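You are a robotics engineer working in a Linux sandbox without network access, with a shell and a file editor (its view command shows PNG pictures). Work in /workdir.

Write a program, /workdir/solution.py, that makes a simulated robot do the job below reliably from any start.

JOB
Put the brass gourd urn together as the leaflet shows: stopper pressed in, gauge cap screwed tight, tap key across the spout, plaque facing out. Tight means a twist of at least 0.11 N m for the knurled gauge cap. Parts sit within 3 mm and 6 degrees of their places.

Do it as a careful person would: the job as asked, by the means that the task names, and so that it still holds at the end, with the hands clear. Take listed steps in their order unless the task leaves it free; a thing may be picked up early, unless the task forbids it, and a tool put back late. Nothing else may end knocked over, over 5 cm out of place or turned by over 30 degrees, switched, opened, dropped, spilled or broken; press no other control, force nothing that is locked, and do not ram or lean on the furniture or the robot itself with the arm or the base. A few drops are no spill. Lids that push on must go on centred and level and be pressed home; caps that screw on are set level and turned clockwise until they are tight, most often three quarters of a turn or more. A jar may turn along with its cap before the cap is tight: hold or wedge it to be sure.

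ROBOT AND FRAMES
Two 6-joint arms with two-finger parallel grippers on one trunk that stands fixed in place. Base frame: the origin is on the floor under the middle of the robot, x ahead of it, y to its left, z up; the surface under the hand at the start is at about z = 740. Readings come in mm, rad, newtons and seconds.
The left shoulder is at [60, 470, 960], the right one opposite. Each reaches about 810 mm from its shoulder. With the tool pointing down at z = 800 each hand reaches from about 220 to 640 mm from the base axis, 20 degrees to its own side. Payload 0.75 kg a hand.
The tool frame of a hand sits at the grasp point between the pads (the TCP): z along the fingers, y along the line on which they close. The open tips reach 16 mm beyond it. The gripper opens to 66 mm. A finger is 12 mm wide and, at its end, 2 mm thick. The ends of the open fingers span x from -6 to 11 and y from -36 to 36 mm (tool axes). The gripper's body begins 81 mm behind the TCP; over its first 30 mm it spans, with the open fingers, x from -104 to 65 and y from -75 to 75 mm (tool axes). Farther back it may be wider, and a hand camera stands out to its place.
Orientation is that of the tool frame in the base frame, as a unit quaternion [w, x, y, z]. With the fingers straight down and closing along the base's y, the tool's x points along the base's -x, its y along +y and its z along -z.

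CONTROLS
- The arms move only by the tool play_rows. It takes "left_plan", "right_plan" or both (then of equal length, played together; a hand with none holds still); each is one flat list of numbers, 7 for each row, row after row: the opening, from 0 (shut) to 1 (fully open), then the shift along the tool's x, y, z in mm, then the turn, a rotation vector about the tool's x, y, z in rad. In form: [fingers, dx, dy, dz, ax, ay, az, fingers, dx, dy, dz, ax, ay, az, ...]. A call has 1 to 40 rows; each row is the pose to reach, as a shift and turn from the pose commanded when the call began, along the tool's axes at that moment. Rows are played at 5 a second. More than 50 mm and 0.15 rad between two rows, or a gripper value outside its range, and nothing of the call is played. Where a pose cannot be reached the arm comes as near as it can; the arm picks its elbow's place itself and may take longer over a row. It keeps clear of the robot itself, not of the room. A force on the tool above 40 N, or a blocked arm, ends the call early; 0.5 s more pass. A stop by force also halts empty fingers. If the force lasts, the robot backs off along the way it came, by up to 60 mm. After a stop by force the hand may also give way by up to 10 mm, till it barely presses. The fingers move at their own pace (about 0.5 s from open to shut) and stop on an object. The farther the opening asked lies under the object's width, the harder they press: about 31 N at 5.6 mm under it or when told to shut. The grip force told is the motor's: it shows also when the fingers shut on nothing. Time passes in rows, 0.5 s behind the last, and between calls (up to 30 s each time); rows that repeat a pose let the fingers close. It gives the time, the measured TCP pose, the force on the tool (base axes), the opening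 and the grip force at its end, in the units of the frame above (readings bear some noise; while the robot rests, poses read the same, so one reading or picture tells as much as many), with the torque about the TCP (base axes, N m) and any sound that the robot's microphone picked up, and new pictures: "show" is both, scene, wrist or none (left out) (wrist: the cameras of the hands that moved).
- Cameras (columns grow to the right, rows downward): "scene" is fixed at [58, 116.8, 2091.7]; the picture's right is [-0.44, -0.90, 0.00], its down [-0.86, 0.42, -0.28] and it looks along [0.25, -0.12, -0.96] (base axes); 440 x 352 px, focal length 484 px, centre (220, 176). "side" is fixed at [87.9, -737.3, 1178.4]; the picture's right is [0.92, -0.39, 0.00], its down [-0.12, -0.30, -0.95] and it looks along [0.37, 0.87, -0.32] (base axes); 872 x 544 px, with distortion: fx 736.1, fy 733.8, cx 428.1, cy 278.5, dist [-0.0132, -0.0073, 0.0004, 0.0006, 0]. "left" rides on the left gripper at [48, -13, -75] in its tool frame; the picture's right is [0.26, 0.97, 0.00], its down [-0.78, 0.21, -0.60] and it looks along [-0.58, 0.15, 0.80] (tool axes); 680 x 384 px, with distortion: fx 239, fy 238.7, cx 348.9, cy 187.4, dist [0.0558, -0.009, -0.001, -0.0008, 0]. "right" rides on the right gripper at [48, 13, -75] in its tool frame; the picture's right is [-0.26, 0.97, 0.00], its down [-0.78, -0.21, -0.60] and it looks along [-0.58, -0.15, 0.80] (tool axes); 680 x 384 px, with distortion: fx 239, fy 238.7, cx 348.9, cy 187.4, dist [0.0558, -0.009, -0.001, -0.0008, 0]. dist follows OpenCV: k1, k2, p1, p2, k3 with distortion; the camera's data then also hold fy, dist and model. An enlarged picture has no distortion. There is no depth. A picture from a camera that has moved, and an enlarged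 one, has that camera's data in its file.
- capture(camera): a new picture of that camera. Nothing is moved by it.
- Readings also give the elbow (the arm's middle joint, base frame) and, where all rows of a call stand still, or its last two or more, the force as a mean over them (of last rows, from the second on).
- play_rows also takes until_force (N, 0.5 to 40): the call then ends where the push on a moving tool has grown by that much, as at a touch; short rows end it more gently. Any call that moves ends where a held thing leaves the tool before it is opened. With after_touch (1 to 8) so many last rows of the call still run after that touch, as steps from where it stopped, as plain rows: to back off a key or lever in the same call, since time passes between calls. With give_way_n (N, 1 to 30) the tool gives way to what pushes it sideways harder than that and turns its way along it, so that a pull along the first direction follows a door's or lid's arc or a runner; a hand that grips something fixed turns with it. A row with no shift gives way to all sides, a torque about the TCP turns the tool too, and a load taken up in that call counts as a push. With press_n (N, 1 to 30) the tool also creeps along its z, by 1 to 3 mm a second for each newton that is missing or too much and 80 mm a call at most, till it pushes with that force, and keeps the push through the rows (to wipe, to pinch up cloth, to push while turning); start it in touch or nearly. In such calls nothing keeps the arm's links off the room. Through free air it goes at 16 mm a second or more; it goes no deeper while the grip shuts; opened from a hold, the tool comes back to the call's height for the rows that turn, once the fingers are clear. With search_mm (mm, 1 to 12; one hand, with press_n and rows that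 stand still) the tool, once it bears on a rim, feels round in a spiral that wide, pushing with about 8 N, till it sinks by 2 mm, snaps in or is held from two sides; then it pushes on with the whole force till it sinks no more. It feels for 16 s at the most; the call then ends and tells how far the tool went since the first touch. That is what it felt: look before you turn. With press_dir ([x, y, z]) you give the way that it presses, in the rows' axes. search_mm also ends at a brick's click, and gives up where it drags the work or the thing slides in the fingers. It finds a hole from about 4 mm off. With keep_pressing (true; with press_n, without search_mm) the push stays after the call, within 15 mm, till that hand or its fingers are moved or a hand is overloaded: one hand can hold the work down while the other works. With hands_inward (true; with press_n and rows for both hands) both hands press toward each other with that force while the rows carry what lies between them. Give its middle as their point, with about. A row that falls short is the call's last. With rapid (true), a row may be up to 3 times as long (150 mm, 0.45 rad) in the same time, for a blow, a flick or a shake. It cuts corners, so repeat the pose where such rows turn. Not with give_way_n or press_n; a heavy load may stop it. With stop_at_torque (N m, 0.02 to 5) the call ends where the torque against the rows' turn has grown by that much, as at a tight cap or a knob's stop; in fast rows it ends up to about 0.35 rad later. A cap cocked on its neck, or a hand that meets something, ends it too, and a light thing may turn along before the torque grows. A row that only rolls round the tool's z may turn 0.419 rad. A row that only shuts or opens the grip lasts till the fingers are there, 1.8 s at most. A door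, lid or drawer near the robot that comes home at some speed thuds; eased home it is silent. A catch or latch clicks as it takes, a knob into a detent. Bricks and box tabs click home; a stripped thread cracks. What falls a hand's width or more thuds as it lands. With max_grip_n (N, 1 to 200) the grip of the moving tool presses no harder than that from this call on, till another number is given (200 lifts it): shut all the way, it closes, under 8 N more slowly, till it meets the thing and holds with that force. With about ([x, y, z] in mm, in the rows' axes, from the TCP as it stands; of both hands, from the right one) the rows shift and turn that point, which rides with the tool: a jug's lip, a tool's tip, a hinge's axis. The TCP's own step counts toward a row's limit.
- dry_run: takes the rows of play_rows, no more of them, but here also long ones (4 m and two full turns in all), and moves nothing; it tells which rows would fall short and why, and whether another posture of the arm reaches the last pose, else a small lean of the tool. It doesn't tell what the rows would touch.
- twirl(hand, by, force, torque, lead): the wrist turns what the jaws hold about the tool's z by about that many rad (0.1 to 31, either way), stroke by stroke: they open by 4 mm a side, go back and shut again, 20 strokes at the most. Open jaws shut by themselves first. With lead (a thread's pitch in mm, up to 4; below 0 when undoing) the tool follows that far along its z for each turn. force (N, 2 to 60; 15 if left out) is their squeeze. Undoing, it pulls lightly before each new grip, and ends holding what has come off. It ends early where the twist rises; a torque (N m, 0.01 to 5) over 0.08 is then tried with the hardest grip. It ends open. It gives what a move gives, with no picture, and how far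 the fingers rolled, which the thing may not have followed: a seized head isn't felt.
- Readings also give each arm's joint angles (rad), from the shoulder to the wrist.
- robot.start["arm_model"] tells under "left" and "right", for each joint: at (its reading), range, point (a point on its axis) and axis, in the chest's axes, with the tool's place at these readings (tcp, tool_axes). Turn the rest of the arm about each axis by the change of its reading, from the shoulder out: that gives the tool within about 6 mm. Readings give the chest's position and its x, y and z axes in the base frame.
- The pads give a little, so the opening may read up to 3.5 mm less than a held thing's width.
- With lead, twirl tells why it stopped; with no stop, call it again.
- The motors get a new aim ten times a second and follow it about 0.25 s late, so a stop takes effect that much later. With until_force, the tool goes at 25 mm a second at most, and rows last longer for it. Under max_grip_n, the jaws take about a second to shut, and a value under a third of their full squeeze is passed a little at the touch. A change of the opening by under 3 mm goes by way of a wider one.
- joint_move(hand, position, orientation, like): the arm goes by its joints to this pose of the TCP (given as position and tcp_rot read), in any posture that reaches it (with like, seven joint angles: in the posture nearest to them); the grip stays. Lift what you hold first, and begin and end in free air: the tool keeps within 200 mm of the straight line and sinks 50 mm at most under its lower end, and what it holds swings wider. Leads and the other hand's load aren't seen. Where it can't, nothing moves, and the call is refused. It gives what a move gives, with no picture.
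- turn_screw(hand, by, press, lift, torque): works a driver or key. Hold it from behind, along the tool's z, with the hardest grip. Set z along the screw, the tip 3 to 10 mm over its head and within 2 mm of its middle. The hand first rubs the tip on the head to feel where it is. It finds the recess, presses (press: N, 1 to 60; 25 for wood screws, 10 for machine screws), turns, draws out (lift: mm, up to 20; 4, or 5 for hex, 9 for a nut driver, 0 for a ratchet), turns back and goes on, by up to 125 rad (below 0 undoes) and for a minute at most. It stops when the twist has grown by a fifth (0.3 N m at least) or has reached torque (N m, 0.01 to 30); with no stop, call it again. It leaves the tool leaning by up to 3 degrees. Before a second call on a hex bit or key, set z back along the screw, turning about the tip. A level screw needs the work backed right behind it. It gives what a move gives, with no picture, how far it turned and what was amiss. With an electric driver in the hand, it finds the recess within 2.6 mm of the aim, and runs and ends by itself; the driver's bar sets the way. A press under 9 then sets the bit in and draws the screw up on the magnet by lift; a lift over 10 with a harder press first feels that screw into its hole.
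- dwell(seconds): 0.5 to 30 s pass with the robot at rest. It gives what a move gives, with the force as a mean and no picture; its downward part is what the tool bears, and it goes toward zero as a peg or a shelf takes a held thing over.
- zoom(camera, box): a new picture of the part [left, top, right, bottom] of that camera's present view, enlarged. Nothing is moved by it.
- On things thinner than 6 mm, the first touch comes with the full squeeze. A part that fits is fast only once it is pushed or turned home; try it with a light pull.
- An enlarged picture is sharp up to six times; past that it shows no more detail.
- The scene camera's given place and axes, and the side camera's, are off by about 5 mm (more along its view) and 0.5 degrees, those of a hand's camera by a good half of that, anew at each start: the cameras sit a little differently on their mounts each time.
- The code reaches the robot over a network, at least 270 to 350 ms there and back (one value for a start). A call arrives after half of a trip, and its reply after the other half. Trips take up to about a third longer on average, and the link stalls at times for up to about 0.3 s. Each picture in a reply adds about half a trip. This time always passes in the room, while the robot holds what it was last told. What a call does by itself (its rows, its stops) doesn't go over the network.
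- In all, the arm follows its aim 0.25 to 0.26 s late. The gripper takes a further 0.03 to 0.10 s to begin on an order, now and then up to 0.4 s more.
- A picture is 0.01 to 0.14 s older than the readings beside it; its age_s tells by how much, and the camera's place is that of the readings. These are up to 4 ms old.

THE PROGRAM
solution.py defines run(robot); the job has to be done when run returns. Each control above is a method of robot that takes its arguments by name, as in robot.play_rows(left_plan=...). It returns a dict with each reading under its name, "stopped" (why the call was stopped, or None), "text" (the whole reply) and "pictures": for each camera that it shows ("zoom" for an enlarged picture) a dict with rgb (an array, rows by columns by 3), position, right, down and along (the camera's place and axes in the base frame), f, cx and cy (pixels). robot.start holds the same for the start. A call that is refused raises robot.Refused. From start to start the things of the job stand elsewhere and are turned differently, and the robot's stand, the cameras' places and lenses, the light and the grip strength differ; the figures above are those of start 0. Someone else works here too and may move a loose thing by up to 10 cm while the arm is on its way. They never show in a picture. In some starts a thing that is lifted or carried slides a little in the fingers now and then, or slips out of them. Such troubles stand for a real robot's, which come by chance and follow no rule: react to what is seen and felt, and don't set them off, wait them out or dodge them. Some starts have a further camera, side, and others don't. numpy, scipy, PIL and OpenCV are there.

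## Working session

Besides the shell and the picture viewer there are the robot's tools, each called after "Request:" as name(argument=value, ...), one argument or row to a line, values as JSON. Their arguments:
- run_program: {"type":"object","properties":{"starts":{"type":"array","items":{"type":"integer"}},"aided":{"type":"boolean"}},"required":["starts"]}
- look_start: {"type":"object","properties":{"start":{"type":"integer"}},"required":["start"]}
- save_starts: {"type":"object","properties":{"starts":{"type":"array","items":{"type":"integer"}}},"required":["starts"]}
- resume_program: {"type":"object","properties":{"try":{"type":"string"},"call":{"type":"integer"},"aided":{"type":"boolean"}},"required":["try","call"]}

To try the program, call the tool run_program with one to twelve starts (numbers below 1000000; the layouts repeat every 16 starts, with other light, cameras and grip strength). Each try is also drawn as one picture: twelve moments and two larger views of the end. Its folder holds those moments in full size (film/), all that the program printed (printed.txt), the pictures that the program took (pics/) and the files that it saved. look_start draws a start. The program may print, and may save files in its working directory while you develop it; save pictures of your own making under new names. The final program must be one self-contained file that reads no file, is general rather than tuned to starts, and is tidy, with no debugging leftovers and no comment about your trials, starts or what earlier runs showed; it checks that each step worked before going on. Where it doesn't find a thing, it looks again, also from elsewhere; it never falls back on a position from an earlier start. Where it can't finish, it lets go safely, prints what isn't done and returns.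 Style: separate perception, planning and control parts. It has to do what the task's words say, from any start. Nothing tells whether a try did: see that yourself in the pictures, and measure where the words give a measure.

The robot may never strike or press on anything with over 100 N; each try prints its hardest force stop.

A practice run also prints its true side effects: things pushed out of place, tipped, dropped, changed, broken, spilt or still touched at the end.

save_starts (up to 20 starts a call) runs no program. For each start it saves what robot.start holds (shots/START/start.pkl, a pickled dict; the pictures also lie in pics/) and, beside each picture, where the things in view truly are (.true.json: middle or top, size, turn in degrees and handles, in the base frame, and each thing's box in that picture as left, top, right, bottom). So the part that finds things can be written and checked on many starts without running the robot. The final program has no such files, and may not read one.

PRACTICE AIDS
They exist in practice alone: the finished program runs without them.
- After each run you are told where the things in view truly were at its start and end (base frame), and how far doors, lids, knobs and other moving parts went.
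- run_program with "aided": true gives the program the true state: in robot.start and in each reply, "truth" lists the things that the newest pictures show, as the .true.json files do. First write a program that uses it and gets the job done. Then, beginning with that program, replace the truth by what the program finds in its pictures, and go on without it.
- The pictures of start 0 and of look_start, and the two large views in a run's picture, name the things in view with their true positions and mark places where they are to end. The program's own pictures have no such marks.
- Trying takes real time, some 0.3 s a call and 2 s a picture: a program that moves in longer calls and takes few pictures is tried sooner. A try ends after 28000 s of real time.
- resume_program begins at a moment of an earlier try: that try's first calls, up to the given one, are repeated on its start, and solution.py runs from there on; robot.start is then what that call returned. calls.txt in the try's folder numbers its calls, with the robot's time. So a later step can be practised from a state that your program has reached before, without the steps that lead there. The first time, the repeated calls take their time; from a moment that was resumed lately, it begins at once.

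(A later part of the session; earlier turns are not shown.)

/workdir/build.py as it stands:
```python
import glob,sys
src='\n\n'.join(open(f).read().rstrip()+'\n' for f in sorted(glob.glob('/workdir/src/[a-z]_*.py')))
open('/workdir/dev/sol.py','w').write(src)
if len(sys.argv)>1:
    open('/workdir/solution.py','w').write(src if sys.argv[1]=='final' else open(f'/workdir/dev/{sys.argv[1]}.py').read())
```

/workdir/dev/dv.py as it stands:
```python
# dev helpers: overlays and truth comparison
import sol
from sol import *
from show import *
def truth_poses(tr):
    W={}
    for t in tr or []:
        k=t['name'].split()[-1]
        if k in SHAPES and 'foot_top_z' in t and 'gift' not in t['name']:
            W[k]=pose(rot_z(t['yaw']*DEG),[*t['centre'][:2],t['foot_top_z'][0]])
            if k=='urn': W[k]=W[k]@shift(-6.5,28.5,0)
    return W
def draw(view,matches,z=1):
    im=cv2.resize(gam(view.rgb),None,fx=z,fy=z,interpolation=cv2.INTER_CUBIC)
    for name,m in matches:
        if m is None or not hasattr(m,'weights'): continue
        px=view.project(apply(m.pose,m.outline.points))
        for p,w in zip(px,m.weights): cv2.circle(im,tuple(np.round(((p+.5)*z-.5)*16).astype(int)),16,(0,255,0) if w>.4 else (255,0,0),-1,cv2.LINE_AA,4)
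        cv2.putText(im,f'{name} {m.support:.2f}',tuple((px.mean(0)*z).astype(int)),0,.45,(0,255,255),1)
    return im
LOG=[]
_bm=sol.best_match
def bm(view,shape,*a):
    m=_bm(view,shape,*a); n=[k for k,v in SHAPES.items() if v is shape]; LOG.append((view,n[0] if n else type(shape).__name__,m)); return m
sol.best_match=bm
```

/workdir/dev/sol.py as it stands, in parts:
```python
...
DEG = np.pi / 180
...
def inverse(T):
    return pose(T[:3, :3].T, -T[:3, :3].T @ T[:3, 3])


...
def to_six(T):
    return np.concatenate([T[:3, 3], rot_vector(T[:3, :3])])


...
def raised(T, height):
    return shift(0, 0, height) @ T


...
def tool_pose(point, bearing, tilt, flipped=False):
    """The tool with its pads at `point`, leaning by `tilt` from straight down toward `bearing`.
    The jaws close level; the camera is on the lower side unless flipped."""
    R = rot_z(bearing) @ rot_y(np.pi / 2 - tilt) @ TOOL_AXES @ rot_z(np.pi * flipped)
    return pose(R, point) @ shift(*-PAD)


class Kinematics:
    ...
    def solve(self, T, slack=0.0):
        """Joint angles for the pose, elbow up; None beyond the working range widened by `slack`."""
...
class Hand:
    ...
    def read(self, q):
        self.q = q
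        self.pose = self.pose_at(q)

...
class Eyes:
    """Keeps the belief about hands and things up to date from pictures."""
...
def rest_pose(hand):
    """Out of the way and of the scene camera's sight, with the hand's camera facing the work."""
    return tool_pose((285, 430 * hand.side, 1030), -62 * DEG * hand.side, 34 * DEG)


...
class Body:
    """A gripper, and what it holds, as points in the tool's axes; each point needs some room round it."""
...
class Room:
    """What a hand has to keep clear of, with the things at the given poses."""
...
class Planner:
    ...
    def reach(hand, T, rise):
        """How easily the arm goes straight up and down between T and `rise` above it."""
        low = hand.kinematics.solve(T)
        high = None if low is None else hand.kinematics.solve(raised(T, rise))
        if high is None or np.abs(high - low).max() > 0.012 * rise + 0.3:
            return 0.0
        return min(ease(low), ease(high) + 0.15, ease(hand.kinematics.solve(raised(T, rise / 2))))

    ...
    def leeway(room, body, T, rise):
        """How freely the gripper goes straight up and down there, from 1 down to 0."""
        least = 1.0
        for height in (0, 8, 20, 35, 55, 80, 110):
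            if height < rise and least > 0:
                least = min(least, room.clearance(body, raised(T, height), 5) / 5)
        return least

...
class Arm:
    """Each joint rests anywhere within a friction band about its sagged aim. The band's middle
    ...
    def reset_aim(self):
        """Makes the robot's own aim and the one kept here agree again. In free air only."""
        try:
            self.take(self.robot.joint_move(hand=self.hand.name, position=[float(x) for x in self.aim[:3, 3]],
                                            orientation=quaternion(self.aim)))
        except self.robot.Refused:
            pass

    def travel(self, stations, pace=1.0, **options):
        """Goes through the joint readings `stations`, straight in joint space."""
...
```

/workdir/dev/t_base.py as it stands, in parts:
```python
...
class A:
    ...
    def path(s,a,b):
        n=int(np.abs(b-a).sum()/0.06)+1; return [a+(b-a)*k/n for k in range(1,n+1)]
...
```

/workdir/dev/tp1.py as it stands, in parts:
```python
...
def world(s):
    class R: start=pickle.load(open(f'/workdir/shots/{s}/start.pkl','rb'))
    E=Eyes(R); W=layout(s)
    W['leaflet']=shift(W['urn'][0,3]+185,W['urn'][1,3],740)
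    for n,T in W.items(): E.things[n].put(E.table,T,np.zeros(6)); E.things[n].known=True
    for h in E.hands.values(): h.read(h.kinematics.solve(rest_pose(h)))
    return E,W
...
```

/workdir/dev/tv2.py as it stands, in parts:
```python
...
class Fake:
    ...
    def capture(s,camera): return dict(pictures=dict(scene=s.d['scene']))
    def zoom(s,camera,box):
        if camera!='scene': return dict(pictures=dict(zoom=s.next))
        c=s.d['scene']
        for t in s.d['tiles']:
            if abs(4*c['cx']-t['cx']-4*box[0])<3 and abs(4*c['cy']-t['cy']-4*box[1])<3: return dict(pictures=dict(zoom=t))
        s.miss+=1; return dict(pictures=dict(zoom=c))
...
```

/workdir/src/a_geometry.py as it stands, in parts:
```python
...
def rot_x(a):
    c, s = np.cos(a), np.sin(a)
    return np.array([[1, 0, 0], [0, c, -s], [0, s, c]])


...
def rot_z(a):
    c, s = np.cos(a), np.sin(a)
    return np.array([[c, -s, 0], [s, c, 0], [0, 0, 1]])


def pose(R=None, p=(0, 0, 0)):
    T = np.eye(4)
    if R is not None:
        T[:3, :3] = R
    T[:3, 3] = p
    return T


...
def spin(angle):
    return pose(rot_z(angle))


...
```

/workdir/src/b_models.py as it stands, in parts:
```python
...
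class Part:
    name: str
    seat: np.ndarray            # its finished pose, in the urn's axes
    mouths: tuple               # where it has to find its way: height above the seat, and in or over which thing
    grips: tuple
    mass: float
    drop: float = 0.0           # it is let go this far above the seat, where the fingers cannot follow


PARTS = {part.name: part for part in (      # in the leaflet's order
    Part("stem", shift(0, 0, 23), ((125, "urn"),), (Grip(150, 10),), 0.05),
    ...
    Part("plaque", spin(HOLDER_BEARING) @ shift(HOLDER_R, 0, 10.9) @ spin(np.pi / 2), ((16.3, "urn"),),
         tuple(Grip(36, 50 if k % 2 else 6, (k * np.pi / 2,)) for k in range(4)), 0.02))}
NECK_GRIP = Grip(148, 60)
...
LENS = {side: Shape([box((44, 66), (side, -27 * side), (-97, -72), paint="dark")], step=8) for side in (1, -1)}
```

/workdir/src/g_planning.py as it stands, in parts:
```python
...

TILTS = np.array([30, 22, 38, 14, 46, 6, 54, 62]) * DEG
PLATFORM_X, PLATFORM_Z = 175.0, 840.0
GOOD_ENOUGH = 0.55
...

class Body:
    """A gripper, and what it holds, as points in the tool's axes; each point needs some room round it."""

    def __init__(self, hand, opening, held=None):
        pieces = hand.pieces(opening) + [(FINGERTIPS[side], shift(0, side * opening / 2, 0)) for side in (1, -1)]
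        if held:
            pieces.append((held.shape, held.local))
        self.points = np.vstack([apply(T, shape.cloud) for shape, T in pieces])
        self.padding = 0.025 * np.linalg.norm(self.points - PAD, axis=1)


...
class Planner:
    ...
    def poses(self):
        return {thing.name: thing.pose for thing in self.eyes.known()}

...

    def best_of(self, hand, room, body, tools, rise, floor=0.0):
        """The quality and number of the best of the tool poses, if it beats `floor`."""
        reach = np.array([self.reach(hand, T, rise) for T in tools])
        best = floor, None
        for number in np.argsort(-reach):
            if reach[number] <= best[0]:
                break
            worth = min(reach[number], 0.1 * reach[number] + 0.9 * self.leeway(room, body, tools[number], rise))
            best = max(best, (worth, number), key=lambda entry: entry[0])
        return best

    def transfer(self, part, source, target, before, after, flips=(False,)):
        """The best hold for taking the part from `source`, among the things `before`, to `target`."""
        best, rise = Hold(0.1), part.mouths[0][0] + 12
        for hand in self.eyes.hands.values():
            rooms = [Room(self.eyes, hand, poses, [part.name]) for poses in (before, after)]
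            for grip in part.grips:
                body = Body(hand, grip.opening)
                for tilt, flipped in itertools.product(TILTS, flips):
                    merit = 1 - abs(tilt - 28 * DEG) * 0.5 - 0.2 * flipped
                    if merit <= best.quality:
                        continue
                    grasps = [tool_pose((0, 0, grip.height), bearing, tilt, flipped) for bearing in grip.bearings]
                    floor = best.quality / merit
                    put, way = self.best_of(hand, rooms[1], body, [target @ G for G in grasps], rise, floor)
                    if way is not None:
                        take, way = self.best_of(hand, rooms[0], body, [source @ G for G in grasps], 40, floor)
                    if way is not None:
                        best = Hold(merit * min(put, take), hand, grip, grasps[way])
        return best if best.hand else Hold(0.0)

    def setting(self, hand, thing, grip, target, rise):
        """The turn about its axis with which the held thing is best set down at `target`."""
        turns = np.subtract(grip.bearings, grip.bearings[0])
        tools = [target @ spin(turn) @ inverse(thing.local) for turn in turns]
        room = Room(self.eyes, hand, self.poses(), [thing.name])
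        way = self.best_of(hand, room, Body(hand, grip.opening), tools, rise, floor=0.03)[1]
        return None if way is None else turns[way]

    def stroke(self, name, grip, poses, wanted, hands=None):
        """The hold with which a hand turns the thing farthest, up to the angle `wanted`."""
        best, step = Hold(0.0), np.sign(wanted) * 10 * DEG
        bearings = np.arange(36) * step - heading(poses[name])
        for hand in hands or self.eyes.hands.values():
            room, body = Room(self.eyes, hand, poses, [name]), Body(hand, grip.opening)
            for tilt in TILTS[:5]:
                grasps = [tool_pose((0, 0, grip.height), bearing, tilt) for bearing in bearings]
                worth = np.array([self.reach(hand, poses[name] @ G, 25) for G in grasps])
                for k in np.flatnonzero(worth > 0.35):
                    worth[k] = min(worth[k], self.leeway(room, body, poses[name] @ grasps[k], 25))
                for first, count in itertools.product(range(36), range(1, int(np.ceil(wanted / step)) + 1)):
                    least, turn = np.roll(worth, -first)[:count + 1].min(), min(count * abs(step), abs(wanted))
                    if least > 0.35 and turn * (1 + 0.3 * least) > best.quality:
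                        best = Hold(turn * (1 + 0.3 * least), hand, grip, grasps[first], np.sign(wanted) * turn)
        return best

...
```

```bash
cd /workdir/dev && cat > tp2.py <<'E'
from tp1 import *
def table(E,P,W,T,label,rise):
    for h in E.hands.values():
        room=Room(E,h,W,['plaque'])
        for g in PARTS['plaque'].grips:
            body=Body(h,g.opening)
            for fl in (0,1):
                row=[]
                for t in range(0,80,8):
                    G=T@tool_pose((0,0,g.height),g.bearings[0],t*DEG,fl); r=P.reach(h,G,rise); row.append((r,P.leeway(room,body,G,rise) if r>0 else 0))
                if max(r for r,l in row)>0.1: print(label,h.name[0],round(g.bearings[0]/DEG),'f' if fl else ' ',' '.join('  .  ' if r<=0 else f'{min(r*10,9):.0f}/{max(min(l*10,9),-9):<3.0f}' for r,l in row))
for s in (0,1,12):
    E,W=world(s); P=Planner(E); table(E,P,W,W['plaque'],f'stand{s}',40)
E,W=world(0); P=Planner(E)
for yaw in (-135,-110,-90,-70,-45):
    W['urn']=pose(rot_z(yaw*DEG),W['urn'][:3,3])
    for n,p in PARTS.items(): W[n]=W['urn']@p.seat
    table(E,P,W,W['plaque'],f'yaw{yaw}',28)
E
python tp2.py
```

```text
stand0 l 0   9/9   9/9   9/9   6/9   5/9   8/9   9/9   5/9     .     .  
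stand0 l 0 f 9/9   9/9   9/9   6/9   5/9   8/9   9/9   9/-5  9/-9  9/-9 
stand0 l 90   9/9   9/9   9/9   9/9   9/-6  9/-9  9/-9  9/-9  9/-9  6/-9 
stand0 l 90 f 9/9   9/9   9/-5  9/-9  9/-9  9/-9  9/-9  9/-9  9/-9  9/-9 
stand0 l 180   9/9   9/9   8/9   7/9   6/9   2/9     .     .     .     .  
stand0 l 180 f 9/9   9/9   9/9   9/9   9/9   2/5     .     .     .     .  
stand0 l 270   9/9   9/9   9/9   9/9   9/9   9/9   6/1     .     .     .  
stand0 l 270 f 9/9   9/9   9/9   9/9   9/9   9/4   6/1     .     .     .  
stand0 r 180     .     .   7/9   9/9   9/9   6/9   5/9   7/9   9/9   8/4  
stand0 r 180 f   .     .   8/9   9/9   9/9   6/5   5/-9  7/-9  9/-9  9/-9 
stand1 l 0   9/9   9/9   9/9   9/9   8/9   9/9   9/9   9/9   8/9   4/-1 
stand1 l 0 f 9/9   9/9   9/9   9/9   8/9   9/9   9/9   9/0   9/-9  9/-9 
stand1 l 90   9/9   9/9   9/9   9/9   9/9   9/9   9/9   9/9   9/-9  9/-9 
stand1 l 90 f 9/9   9/9   9/9   9/-2  9/-9  9/-9  9/-9  9/-9  9/-9  9/-9 
stand1 l 180   9/9   9/9   9/9   7/9     .     .     .     .     .     .  
stand1 l 180 f 9/9   9/9   9/9   7/9     .     .     .     .     .     .  
stand1 l 270   9/9   9/9   9/9   9/9   7/3   1/-9    .     .     .     .  
stand1 l 270 f 9/9   9/3   9/-9  9/-9  6/-9    .     .     .     .     .  
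stand1 r 90     .     .   6/9   7/9   8/9   8/9   7/9   5/9   3/-9  1/-9 
stand1 r 90 f   .   4/9   7/9   8/-2  8/-9  8/-9  7/-9  5/-9  3/-9  1/-9 
stand1 r 180     .   7/9   9/9   9/9   9/9   8/9   8/9   9/9   9/9   9/4  
stand1 r 180 f   .   8/9   9/9   9/9   9/9   8/5   8/-9  9/-9  9/-9  9/-9 
stand12 l 0   9/9   9/9   9/9   9/9   9/9   9/9   9/9   8/9   3/9     .  
stand12 l 0 f 9/9   9/9   9/9   9/9   9/9   9/9   9/9   9/0   9/-9  9/-9 
stand12 l 90   9/9   9/9   9/9   9/9   9/9   9/8   9/8   9/8   5/-9  2/-9 
stand12 l 90 f 9/9   9/9   9/9   9/-2  9/-9  9/-9  9/-9  9/-9  9/-9  9/-9 
stand12 l 180   9/9   9/9   9/9   9/9   9/9   6/7     .     .     .     .  
stand12 l 180 f 9/9   9/9   9/9   9/9   9/9   6/4     .     .     .     .  
stand12 l 270   9/9   9/9   9/9   9/9   9/9   9/2   3/-9    .     .     .  
stand12 l 270 f 9/9   9/9   9/-9  9/-9  9/-9  8/-9  3/-9    .     .     .  
stand12 r 180     .     .     .     .     .   4/7   6/-6  6/-6  5/-6  4/-6 
stand12 r 180 f   .     .     .     .   2/9   5/4   6/-9  6/-9  5/-9  3/-9 
yaw-135 l 0   9/-9  7/-9    .     .     .     .     .     .     .     .  
yaw-135 l 0 f 9/-9  6/-9    .     .     .     .     .     .     .     .  
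yaw-135 l 90   9/-9  9/-9  9/-9  9/-9  9/9   9/9   9/9   9/9   9/9   9/9  
yaw-135 l 90 f 9/-8  9/-2  9/9   9/9   9/9   9/9   9/9   9/9   9/-9  9/-9 
yaw-135 l 180   9/-9  9/-9  9/-9  9/-9  9/-9  9/-9  9/-9  9/-9  9/-9  9/-9 
yaw-135 l 180 f 9/-9  9/-9  9/-9  9/-9  9/-9  9/-9  9/-9  9/-9  9/-9  9/-9 
yaw-135 l 270   9/-8  7/-9    .     .     .     .     .     .     .     .  
yaw-135 l 270 f 9/-9  6/-9    .     .     .     .     .     .     .     .  
yaw-110 l 0   9/-9  9/-9  9/-9  8/-9  4/-9    .     .     .     .     .  
yaw-110 l 0 f 9/-9  9/-9  9/-9  7/-9  4/-9    .     .     .     .     .  
yaw-110 l 90   9/-9  9/-9  9/-9  9/-9  5/9   3/9   6/9   9/9   5/9   1/9  
yaw-110 l 90 f 6/-8  8/-2  9/9   9/9   4/9   3/9   6/9   9/9   9/-9  9/-9 
yaw-110 l 180   9/-9  9/-9  9/-9  9/-9  9/-9  9/-9  9/-9  9/-9  9/-9  6/-9 
yaw-110 l 180 f 9/-9  9/-9  9/-9  9/-9  9/-9  9/-9  9/-9  9/-9  9/-9  6/-9 
yaw-110 l 270   6/-8  5/-9  4/-9    .     .     .     .     .     .     .  
yaw-110 l 270 f 9/-9  9/-9    .     .     .     .     .     .     .     .  
yaw-110 r 180     .     .     .     .     .   3/-9  5/-9  5/-9  4/-9  3/-9 
yaw-110 r 180 f   .     .     .     .     .   4/-9  5/-9  5/-9  4/-9  2/-9 
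yaw-90 l 0   9/-9  9/-9  9/-9  9/-9  9/-9  9/-9  8/-6  6/-4  3/-2    .  
yaw-90 l 0 f 9/-9  9/-9  9/-9  9/-9  9/-9  9/-8  8/-6  5/-4  2/-9    .  
yaw-90 l 90   9/-9  9/-9  9/-9  7/-9    .     .     .     .     .     .  
yaw-90 l 180   9/-9  9/-9  9/-9  9/-9  9/-9  9/-9  6/-9  3/-9    .     .  
yaw-90 l 180 f 9/-9  9/-9  9/-9  9/-9  9/-9  8/-9  5/-9  2/-9    .     .  
yaw-90 l 270 f 9/-9  9/-9  4/-9    .     .     .     .     .     .     .  
yaw-90 r 180     .     .     .   6/-9  9/-9  5/-9  0/-9  1/-9  7/-9  5/-9 
yaw-90 r 180 f   .     .     .   4/-9  8/-9  5/-9  0/-9  2/-9  7/-9  9/-9 
yaw-70 l 0   9/-9  9/-9  9/-9  9/-9  9/-9  9/-9  9/-6  9/-4  9/-2  8/2  
yaw-70 l 0 f 9/-9  9/-9  9/-9  9/-9  9/-9  9/-8  9/-6  9/-4  9/-9  7/-9 
yaw-70 l 90   9/-9  9/-9  9/-9  9/-9  7/9   6/9   8/9   9/9   7/9   4/-9 
yaw-70 l 90 f 9/-8  9/-2  9/9   9/9   7/9   6/9   8/9   9/-7  9/-9  9/-9 
yaw-70 l 180   9/-9  9/-9  9/-9  6/-9    .     .     .     .     .     .  
yaw-70 l 180 f 9/-9  9/-9  9/-9  5/-9    .     .     .     .     .     .  
yaw-70 l 270   9/-8  9/-9  5/-9    .     .     .     .     .     .     .  
yaw-70 l 270 f 9/-9  9/-9    .     .     .     .     .     .     .     .  
yaw-70 r 180     .     .   8/-9  9/-9  8/-9  1/-9    .   2/-9  1/-9    .  
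yaw-70 r 180 f   .     .     .   1/-9  4/-9  0/-9    .   2/-9  4/-9  1/-9 
yaw-45 l 0   9/-9  9/-9  9/-9  9/-9  9/-9  9/-9  9/-6  9/-4  9/-2  9/2  
yaw-45 l 0 f 9/-9  9/-9  9/-9  9/-9  9/-9  9/-8  9/-6  9/-4  9/-9  9/-9 
yaw-45 l 90   9/-9  9/-9  9/-9  9/-9  9/9   9/9   9/9   9/9   9/9   8/-9 
yaw-45 l 90 f 9/-8  9/-2  9/9   9/9   9/9   9/9   9/9   9/9   9/-9  8/-9 
yaw-45 l 180   9/-9  5/-9    .     .     .     .     .     .     .     .  
yaw-45 l 180 f 9/-9    .     .     .     .     .     .     .     .     .  
yaw-45 l 270   9/-8  6/-9    .     .     .     .     .     .     .     .  
yaw-45 l 270 f 9/-9  5/-9    .     .     .     .     .     .     .     .  
yaw-45 r 0   7/-9    .     .     .     .     .     .     .     .     .  
yaw-45 r 0 f 5/-9    .     .     .     .     .     .     .     .     .  
yaw-45 r 90   6/-9  9/-9  9/-9  9/-9  9/9   9/9   9/9   9/9   9/9   6/-9 
yaw-45 r 90 f 6/-8  9/-2  9/9   9/9   9/9   9/9   9/9   9/9   8/-9  6/-9 
yaw-45 r 180   5/-9  9/-9  9/-9  9/-9  9/-9  9/-9  9/-9  9/-9  9/-9  9/-9 
yaw-45 r 180 f 7/-9  9/-9  9/-9  9/-9  9/-9  9/-9  9/-9  9/-9  9/-9  9/-9 
yaw-45 r 270   6/-8    .     .     .     .     .     .     .     .     .  
yaw-45 r 270 f 6/-9    .     .     .     .     .     .     .     .     .  
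```

```bash
cd /workdir && cat > dev/t_probe.py <<'E'
import sys; sys.path.insert(0,'/workdir/dev')
from sol import *
def run(robot):
    E=Eyes(robot); h=E.hands['left']; a=Arm(robot,h); K=h.kinematics
    a.travel([K.solve(raised(h.pose,max(0,1060-h.pose[2,3])),.1),K.solve(rest_pose(h))]); a.reset_aim()
    first=True
    for z,t in ((780,32),(780,45),(800,60),(790,80)):
        q=K.solve(tool_pose((330,200,950),0,t*DEG),.1); a.travel([q]); a.reset_aim()
        xs=list(range(330,229,-5)); Ts=[tool_pose((330,110,z),0,t*DEG)]+[tool_pose((x,110,z),0,t*DEG) for x in xs[1:]]
        r=robot.dry_run(left_plan=[float(v) for T in Ts for v in (1,*to_six(inverse(a.aim)@T))])
        if first: print({k:v for k,v in r.items() if k!='text'}); first=False
        print(z,t,r['text'][:420])
    a.travel([K.solve(tool_pose((330,200,1000),0,30*DEG),.1)]); a.travel([K.solve(tool_pose((330,200,1000),-115*DEG,30*DEG),.1)])
    robot.zoom(camera='left',box=[0,0,680,384])
    a.travel([K.solve(tool_pose((300,330,950),-125*DEG,45*DEG),.1)])
    robot.zoom(camera='left',box=[0,0,680,384]); robot.capture(camera='side')
E
python build.py t_probe
```

```text
(no output)
```

Request:
run_program(
  starts=[0],
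)

```text
start 0: the program ran to its end; ended at 35 s after 20 calls; force stops 0; side effects: none; picture: runs/019_start0/film.png
truly, at the start (base frame, mm): brass gourd urn middle [478.0, 39.0, 814.0], turned 176.0 degrees; riser stem middle [555.0, 247.0, 822.0], turned 122.0 degrees; herb basket middle [420.0, 219.0, 767.0], turned 10.0 degrees; spreader disc middle [318.0, 227.0, 748.0], turned 139.0 degrees; brass dome middle [481.0, -155.0, 792.0], turned -34.0 degrees; tap key middle [284.0, -75.0, 767.0], turned -90.0 degrees; sight tube middle [284.0, -175.0, 789.0], turned 90.0 degrees; red tea plaque middle [284.0, 110.0, 766.0], turned -90.0 degrees; brass stopper middle [371.0, -169.0, 759.0], turned 67.0 degrees; knurled gauge cap middle [316.0, -16.0, 758.0], turned 158.0 degrees; yellow packet middle [324.0, 355.0, 749.0], turned -86.0 degrees; green packet middle [409.0, 355.0, 749.0], turned -90.0 degrees; blue packet middle [494.0, 355.0, 749.0], turned -94.0 degrees; gourd urn leaflet middle [731.0, 87.0, 873.0], turned -82.0 degrees; orange tin middle [579.0, 360.0, 749.0], turned -90.0 degrees; red gift box right front ear middle [339.0, 454.0, 741.0], turned to -0.0 degrees (shut 90.0, open 0.0)
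truly, at the end (base frame, mm): brass gourd urn middle [478.0, 39.0, 814.0], turned 176.0 degrees; riser stem middle [555.0, 247.0, 822.0], turned 122.0 degrees; herb basket middle [420.0, 219.0, 767.0], turned 10.0 degrees; spreader disc middle [318.0, 227.0, 748.0], turned 139.0 degrees; brass dome middle [481.0, -155.0, 792.0], turned -34.0 degrees; tap key middle [284.0, -75.0, 767.0], turned -90.0 degrees; sight tube middle [284.0, -175.0, 789.0], turned 90.0 degrees; red tea plaque middle [284.0, 110.0, 766.0], turned -90.0 degrees; brass stopper middle [371.0, -169.0, 759.0], turned 67.0 degrees; knurled gauge cap middle [316.0, -16.0, 758.0], turned 158.0 degrees; yellow packet middle [324.0, 355.0, 749.0], turned -86.0 degrees; green packet middle [409.0, 355.0, 749.0], turned -90.0 degrees; red gift box right front ear middle [339.0, 454.0, 741.0], turned to -0.0 degrees (shut 90.0, open 0.0); red gift box right side middle [434.0, 454.0, 741.0], turned to 0.0 degrees (shut 90.0, open 0.0); blue packet middle [494.0, 355.0, 749.0], turned -94.0 degrees; red gift box wall top middle [312.0, 580.0, 741.0], turned to -0.0 degrees (shut 90.0, open 0.0)
truly, parts that move: red gift box right front ear turns from 90 (shut) to 0 (open) degrees: -0 at the start, -0 to -0 on the way, -0 at the end; red gift box inner wall turns from 90 (shut) to 0 (open) degrees: -0 at the start, -0 to -0 on the way, -0 at the end; red gift box right side turns from 90 (shut) to 0 (open) degrees: 0 at the start, 0 to 0 on the way, 0 at the end; red gift box wall top turns from 90 (shut) to 0 (open) degrees: -0 at the start, -0 to -0 on the way, -0 at the end
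{'stopped': None, 'left hand would fall short': "row 12, 13, 14, 15, 16, 17, 18, 19, 20, 21 (row 12: the arm would meet the robot's body; short by 3.0 mm and 0.0 rad; no clear posture reaches the last pose from here; it does with the tool turned by [0.0, 0.262, 0.0] rad about the base axes)", 'pictures': {}}
780 32 left hand would fall short: row 12, 13, 14, 15, 16, 17, 18, 19, 20, 21 (row 12: the arm would meet the robot's body; short by 3.0 mm and 0.0 rad; no clear posture reaches the last pose from here; it does with the tool turned by [0.0, 0.262, 0.0] rad about the base axes)
780 45 left hand would fall short: row 11, 12, 13, 14, 15, 16, 17, 18, 19, 20, 21 (row 11: the arm would meet the robot's body; short by 5.0 mm and 0.0 rad; no clear posture reaches the last pose from here; it does with the tool turned by [0.0, 0.524, 0.0] rad about the base axes)
800 60 left hand would fall short: row 10, 11, 12, 13, 14, 15, 16, 17, 18, 19, 20, 21 (row 10: the arm would meet the robot's body; short by 5.0 mm and 0.0 rad; no clear posture reaches the last pose from here)
790 80 left hand would fall short: row 1, 2, 3, 4, 5, 6, 7, 8, 9, 10, 11, 12, 13, 14, 15, 16, 17, 18, 19, 20, 21 (row 1: the arm would meet the robot's body; short by 64.0 mm and 0.017 rad; no clear posture reaches the last pose from here)
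```

```bash
cd /workdir
python - <<'E'
p='/workdir/src/b_models.py'; s=open(p).read()
s=s.replace('''where the fingers cannot follow

''','''where the fingers cannot follow
    leans: tuple = (0.0,)       # tilts about its x axis with which it still goes in

''',1)
s=s.replace("for k in range(4)), 0.02))}","for k in range(4)), 0.02,\n         leans=(0.0, 2 * DEG, 4 * DEG)))}")
open(p,'w').write(s)
p='/workdir/src/g_planning.py'; s=open(p).read()
s=s.replace("TILTS = np.array([30, 22, 38, 14, 46, 6, 54, 62]) * DEG","TILTS = np.array([28, 32, 23, 38, 16, 45, 8, 53, 0, 62]) * DEG")
s=s.replace("PLATFORM_X, PLATFORM_Z = 175.0, 840.0","PLATFORM_X, PLATFORM_Z = 170.0, 838.0")
s=s.replace('''    def best_of(self, hand, room, body, tools, rise, floor=0.0):
        """The quality and number of the best of the tool poses, if it beats `floor`."""
        reach = np.array([self.reach(hand, T, rise) for T in tools])
''','''    def best_of(self, hand, room, body, tools, rise, floor):
        """The quality and number of the best of the tool poses, if it beats `floor`. The first wins a tie."""
        reach = np.array([self.reach(hand, T, rise) for T in tools]) - 1e-6 * np.arange(len(tools))
''')
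s=s.replace('''                    put, way = self.best_of(hand, rooms[1], body, [target @ G for G in grasps], rise, floor)
''','''                    tools = [target @ way @ grasps[0] for way in ways_in(part, grip)]
                    put, way = self.best_of(hand, rooms[1], body, tools, rise, floor)
''')
a=s.index("    def setting("); b=s.index("    def stroke(")
s=s[:a]+'''    def way_in(self, hand, part, grip, target):
        """The pose, relative to `target`, in which the held part is best put there."""
        ways, held = ways_in(part, grip), inverse(self.eyes.things[part.name].local)
        room, tools = Room(self.eyes, hand, self.poses(), [part.name]), [target @ way @ held for way in ways]
        best = self.best_of(hand, room, Body(hand, grip.opening), tools, part.mouths[0][0] + 12, 0.03)[1]
        return None if best is None else ways[best]

'''+s[b:]
s=s.replace('''class Body:''','''def ways_in(part, grip):
    return [spin(bearing - grip.bearings[0]) @ pose(rot_x(lean_)) for lean_ in part.leans for bearing in grip.bearings]


class Body:''')
s=s.replace("for tilt in TILTS[:5]:","for tilt in TILTS[[0, 3, 4, 5]]:")
open(p,'w').write(s)
E
python build.py; cd dev; (python tp1.py 0 1 2 3 4 5 6 7 > /tmp/a.txt &  python tp1.py 8 9 10 11 12 13 14 15 > /tmp/b.txt; wait); cat /tmp/a.txt /tmp/b.txt | sed -E 's/ste .* dom/dom/; s/\/w(33|18|27)//g'; python - <<'E'
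from tp1 import *
for s in (10,13):
    E,W=world(s); print(s,{k:W[k][:2,3] for k in W})
E
```

```text
L0 yaw 176 w 0.00 turn 118 6s [] stroke 110 dom r.91/t38 sto r.91/t38 key r1.00/t28/w40 tub r.95/t28/w12 cap r1.00/t28 pla l.93/t28/w50  arc -80 1s
L1 yaw 0 w 0.00 turn -102 4s [] stroke -102 dom r.81/t45 sto l.97/t32 key l.50/t62/w12 tub r.95/t28/w12 cap r1.00/t28 pla l.63/t53/w50  arc -110 1s
L2 yaw -63 w 0.62 turn 0 1s dom r.85/t45 sto l1.00/t28 key r1.00/t28/w40 tub r.95/t28/w12 cap r1.00/t28 pla l.89/t28/w50  arc -50 1s
L3 yaw -93 w 0.52 turn 15 5s [] stroke 15 dom r1.00/t28 sto r1.00/t28 key r1.00/t28/w40 tub r.95/t28/w12 cap r1.00/t28 pla l.88/t28/w50  arc -110 2s
L4 yaw -90 w 0.50 turn 24 8s [] stroke 24 dom r.91/t38 sto r.91/t38 key r1.00/t28/w40 tub r.95/t28/w12 cap NONE pla l.83/t28/w50  arc -80 1s
L5 yaw -84 w 0.62 turn 0 1s dom r.91/t38 sto r.91/t38 key r1.00/t28/w40 tub r.95/t28/w12 cap r1.00/t28 pla l.62/t28/w50  arc -90 1s
L6 yaw -74 w 0.65 turn 0 1s dom r.78/t53 sto r.78/t53 key r1.00/t28/w40 tub r.95/t28/w12 cap r1.00/t28 pla l.65/t53/w50  arc -60 1s
L7 yaw -96 w 0.69 turn 0 1s dom r.84/t45 sto r.84/t45 key r.87/t38/w40 tub r.95/t28/w12 cap r1.00/t28 pla l.69/t28/w50  arc -100 1s
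L8 yaw -81 w 0.52 turn 3 5s [] stroke 3 dom r1.00/t28 sto r1.00/t28 key r1.00/t28/w40 tub r.95/t28/w12 cap r1.00/t28 pla l.64/t28/w50  arc -110 2s
L9 yaw -172 w 0.00 turn 70 3s [] stroke 70 dom r.62/t62 sto l1.00/t28 key l1.00/t28/w40 tub r.95/t28/w12 cap r1.00/t28 pla l.60/t45/w50  arc -110 1s
L10 yaw -90 w 0.66 turn 0 2s dom r1.00/t28 sto r.68/t38 key r1.00/t28/w40 tub r.95/t28/w12 cap r1.00/t28 pla l.66/t28/w50  arc -130 2s
L11 yaw 180 w 0.00 turn 102 4s [] stroke 102 dom r.97/t32 sto r.97/t32 key r1.00/t28/w40 tub r.95/t28/w12 cap r1.00/t28 pla l.59/t28/w50  arc -100 2s
L12 yaw -87 w 0.50 turn -15 4s [] stroke -15 dom NONE sto r.55/t62 key l1.00/t28/w40 tub l.92/t32/w12 cap r.97/t32 pla l.78/t53/w50  arc -100 1s
L13 yaw -93 w 0.49 turn 27 6s [] stroke 27 dom r.97/t32 sto NONE key r1.00/t28/w40 tub r.95/t28/w12 cap r1.00/t28 pla l.96/t28/w50  arc -90 1s
L14 yaw 91 w 0.00 turn -157 6s [] stroke -157 dom r.97/t32 sto r.97/t32 key r1.00/t28/w40 tub r.95/t28/w12 cap r1.00/t28 pla l.84/t28/w50  arc -90 1s
L15 yaw -91 w 0.44 turn -11 4s [] stroke -11 dom r.69/t62 sto l.71/t32 key l1.00/t28/w40 tub r.95/t28/w12 cap r1.00/t28 pla l.78/t53/w50  arc -100 1s
10 {'urn': array([464.5, -74.5]), 'stem': array([506.,  81.]), 'basket': array([405.,  71.]), 'disc': array([306.,  98.]), 'dome': array([ 433., -266.]), 'key': array([ 284., -175.]), 'tube': array([ 284., -275.]), 'plaque': array([284.,  10.]), 'stopper': array([ 600., -123.]), 'cap': array([ 337., -314.]), 'leaflet': array([649.5, -74.5]), 'rack': array([ 284., -175.]), 'stand': array([284.,  10.])}
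13 {'urn': array([456.8,   8. ]), 'stem': array([326., 193.]), 'basket': array([464., 164.]), 'disc': array([421., 265.]), 'dome': array([ 480., -179.]), 'key': array([284., -75.]), 'tube': array([ 284., -175.]), 'plaque': array([284., 110.]), 'stopper': array([592., -42.]), 'cap': array([ 384., -205.]), 'rack': array([284., -75.]), 'stand': array([284., 110.]), 'leaflet': array([641.8,   8. ])}
```

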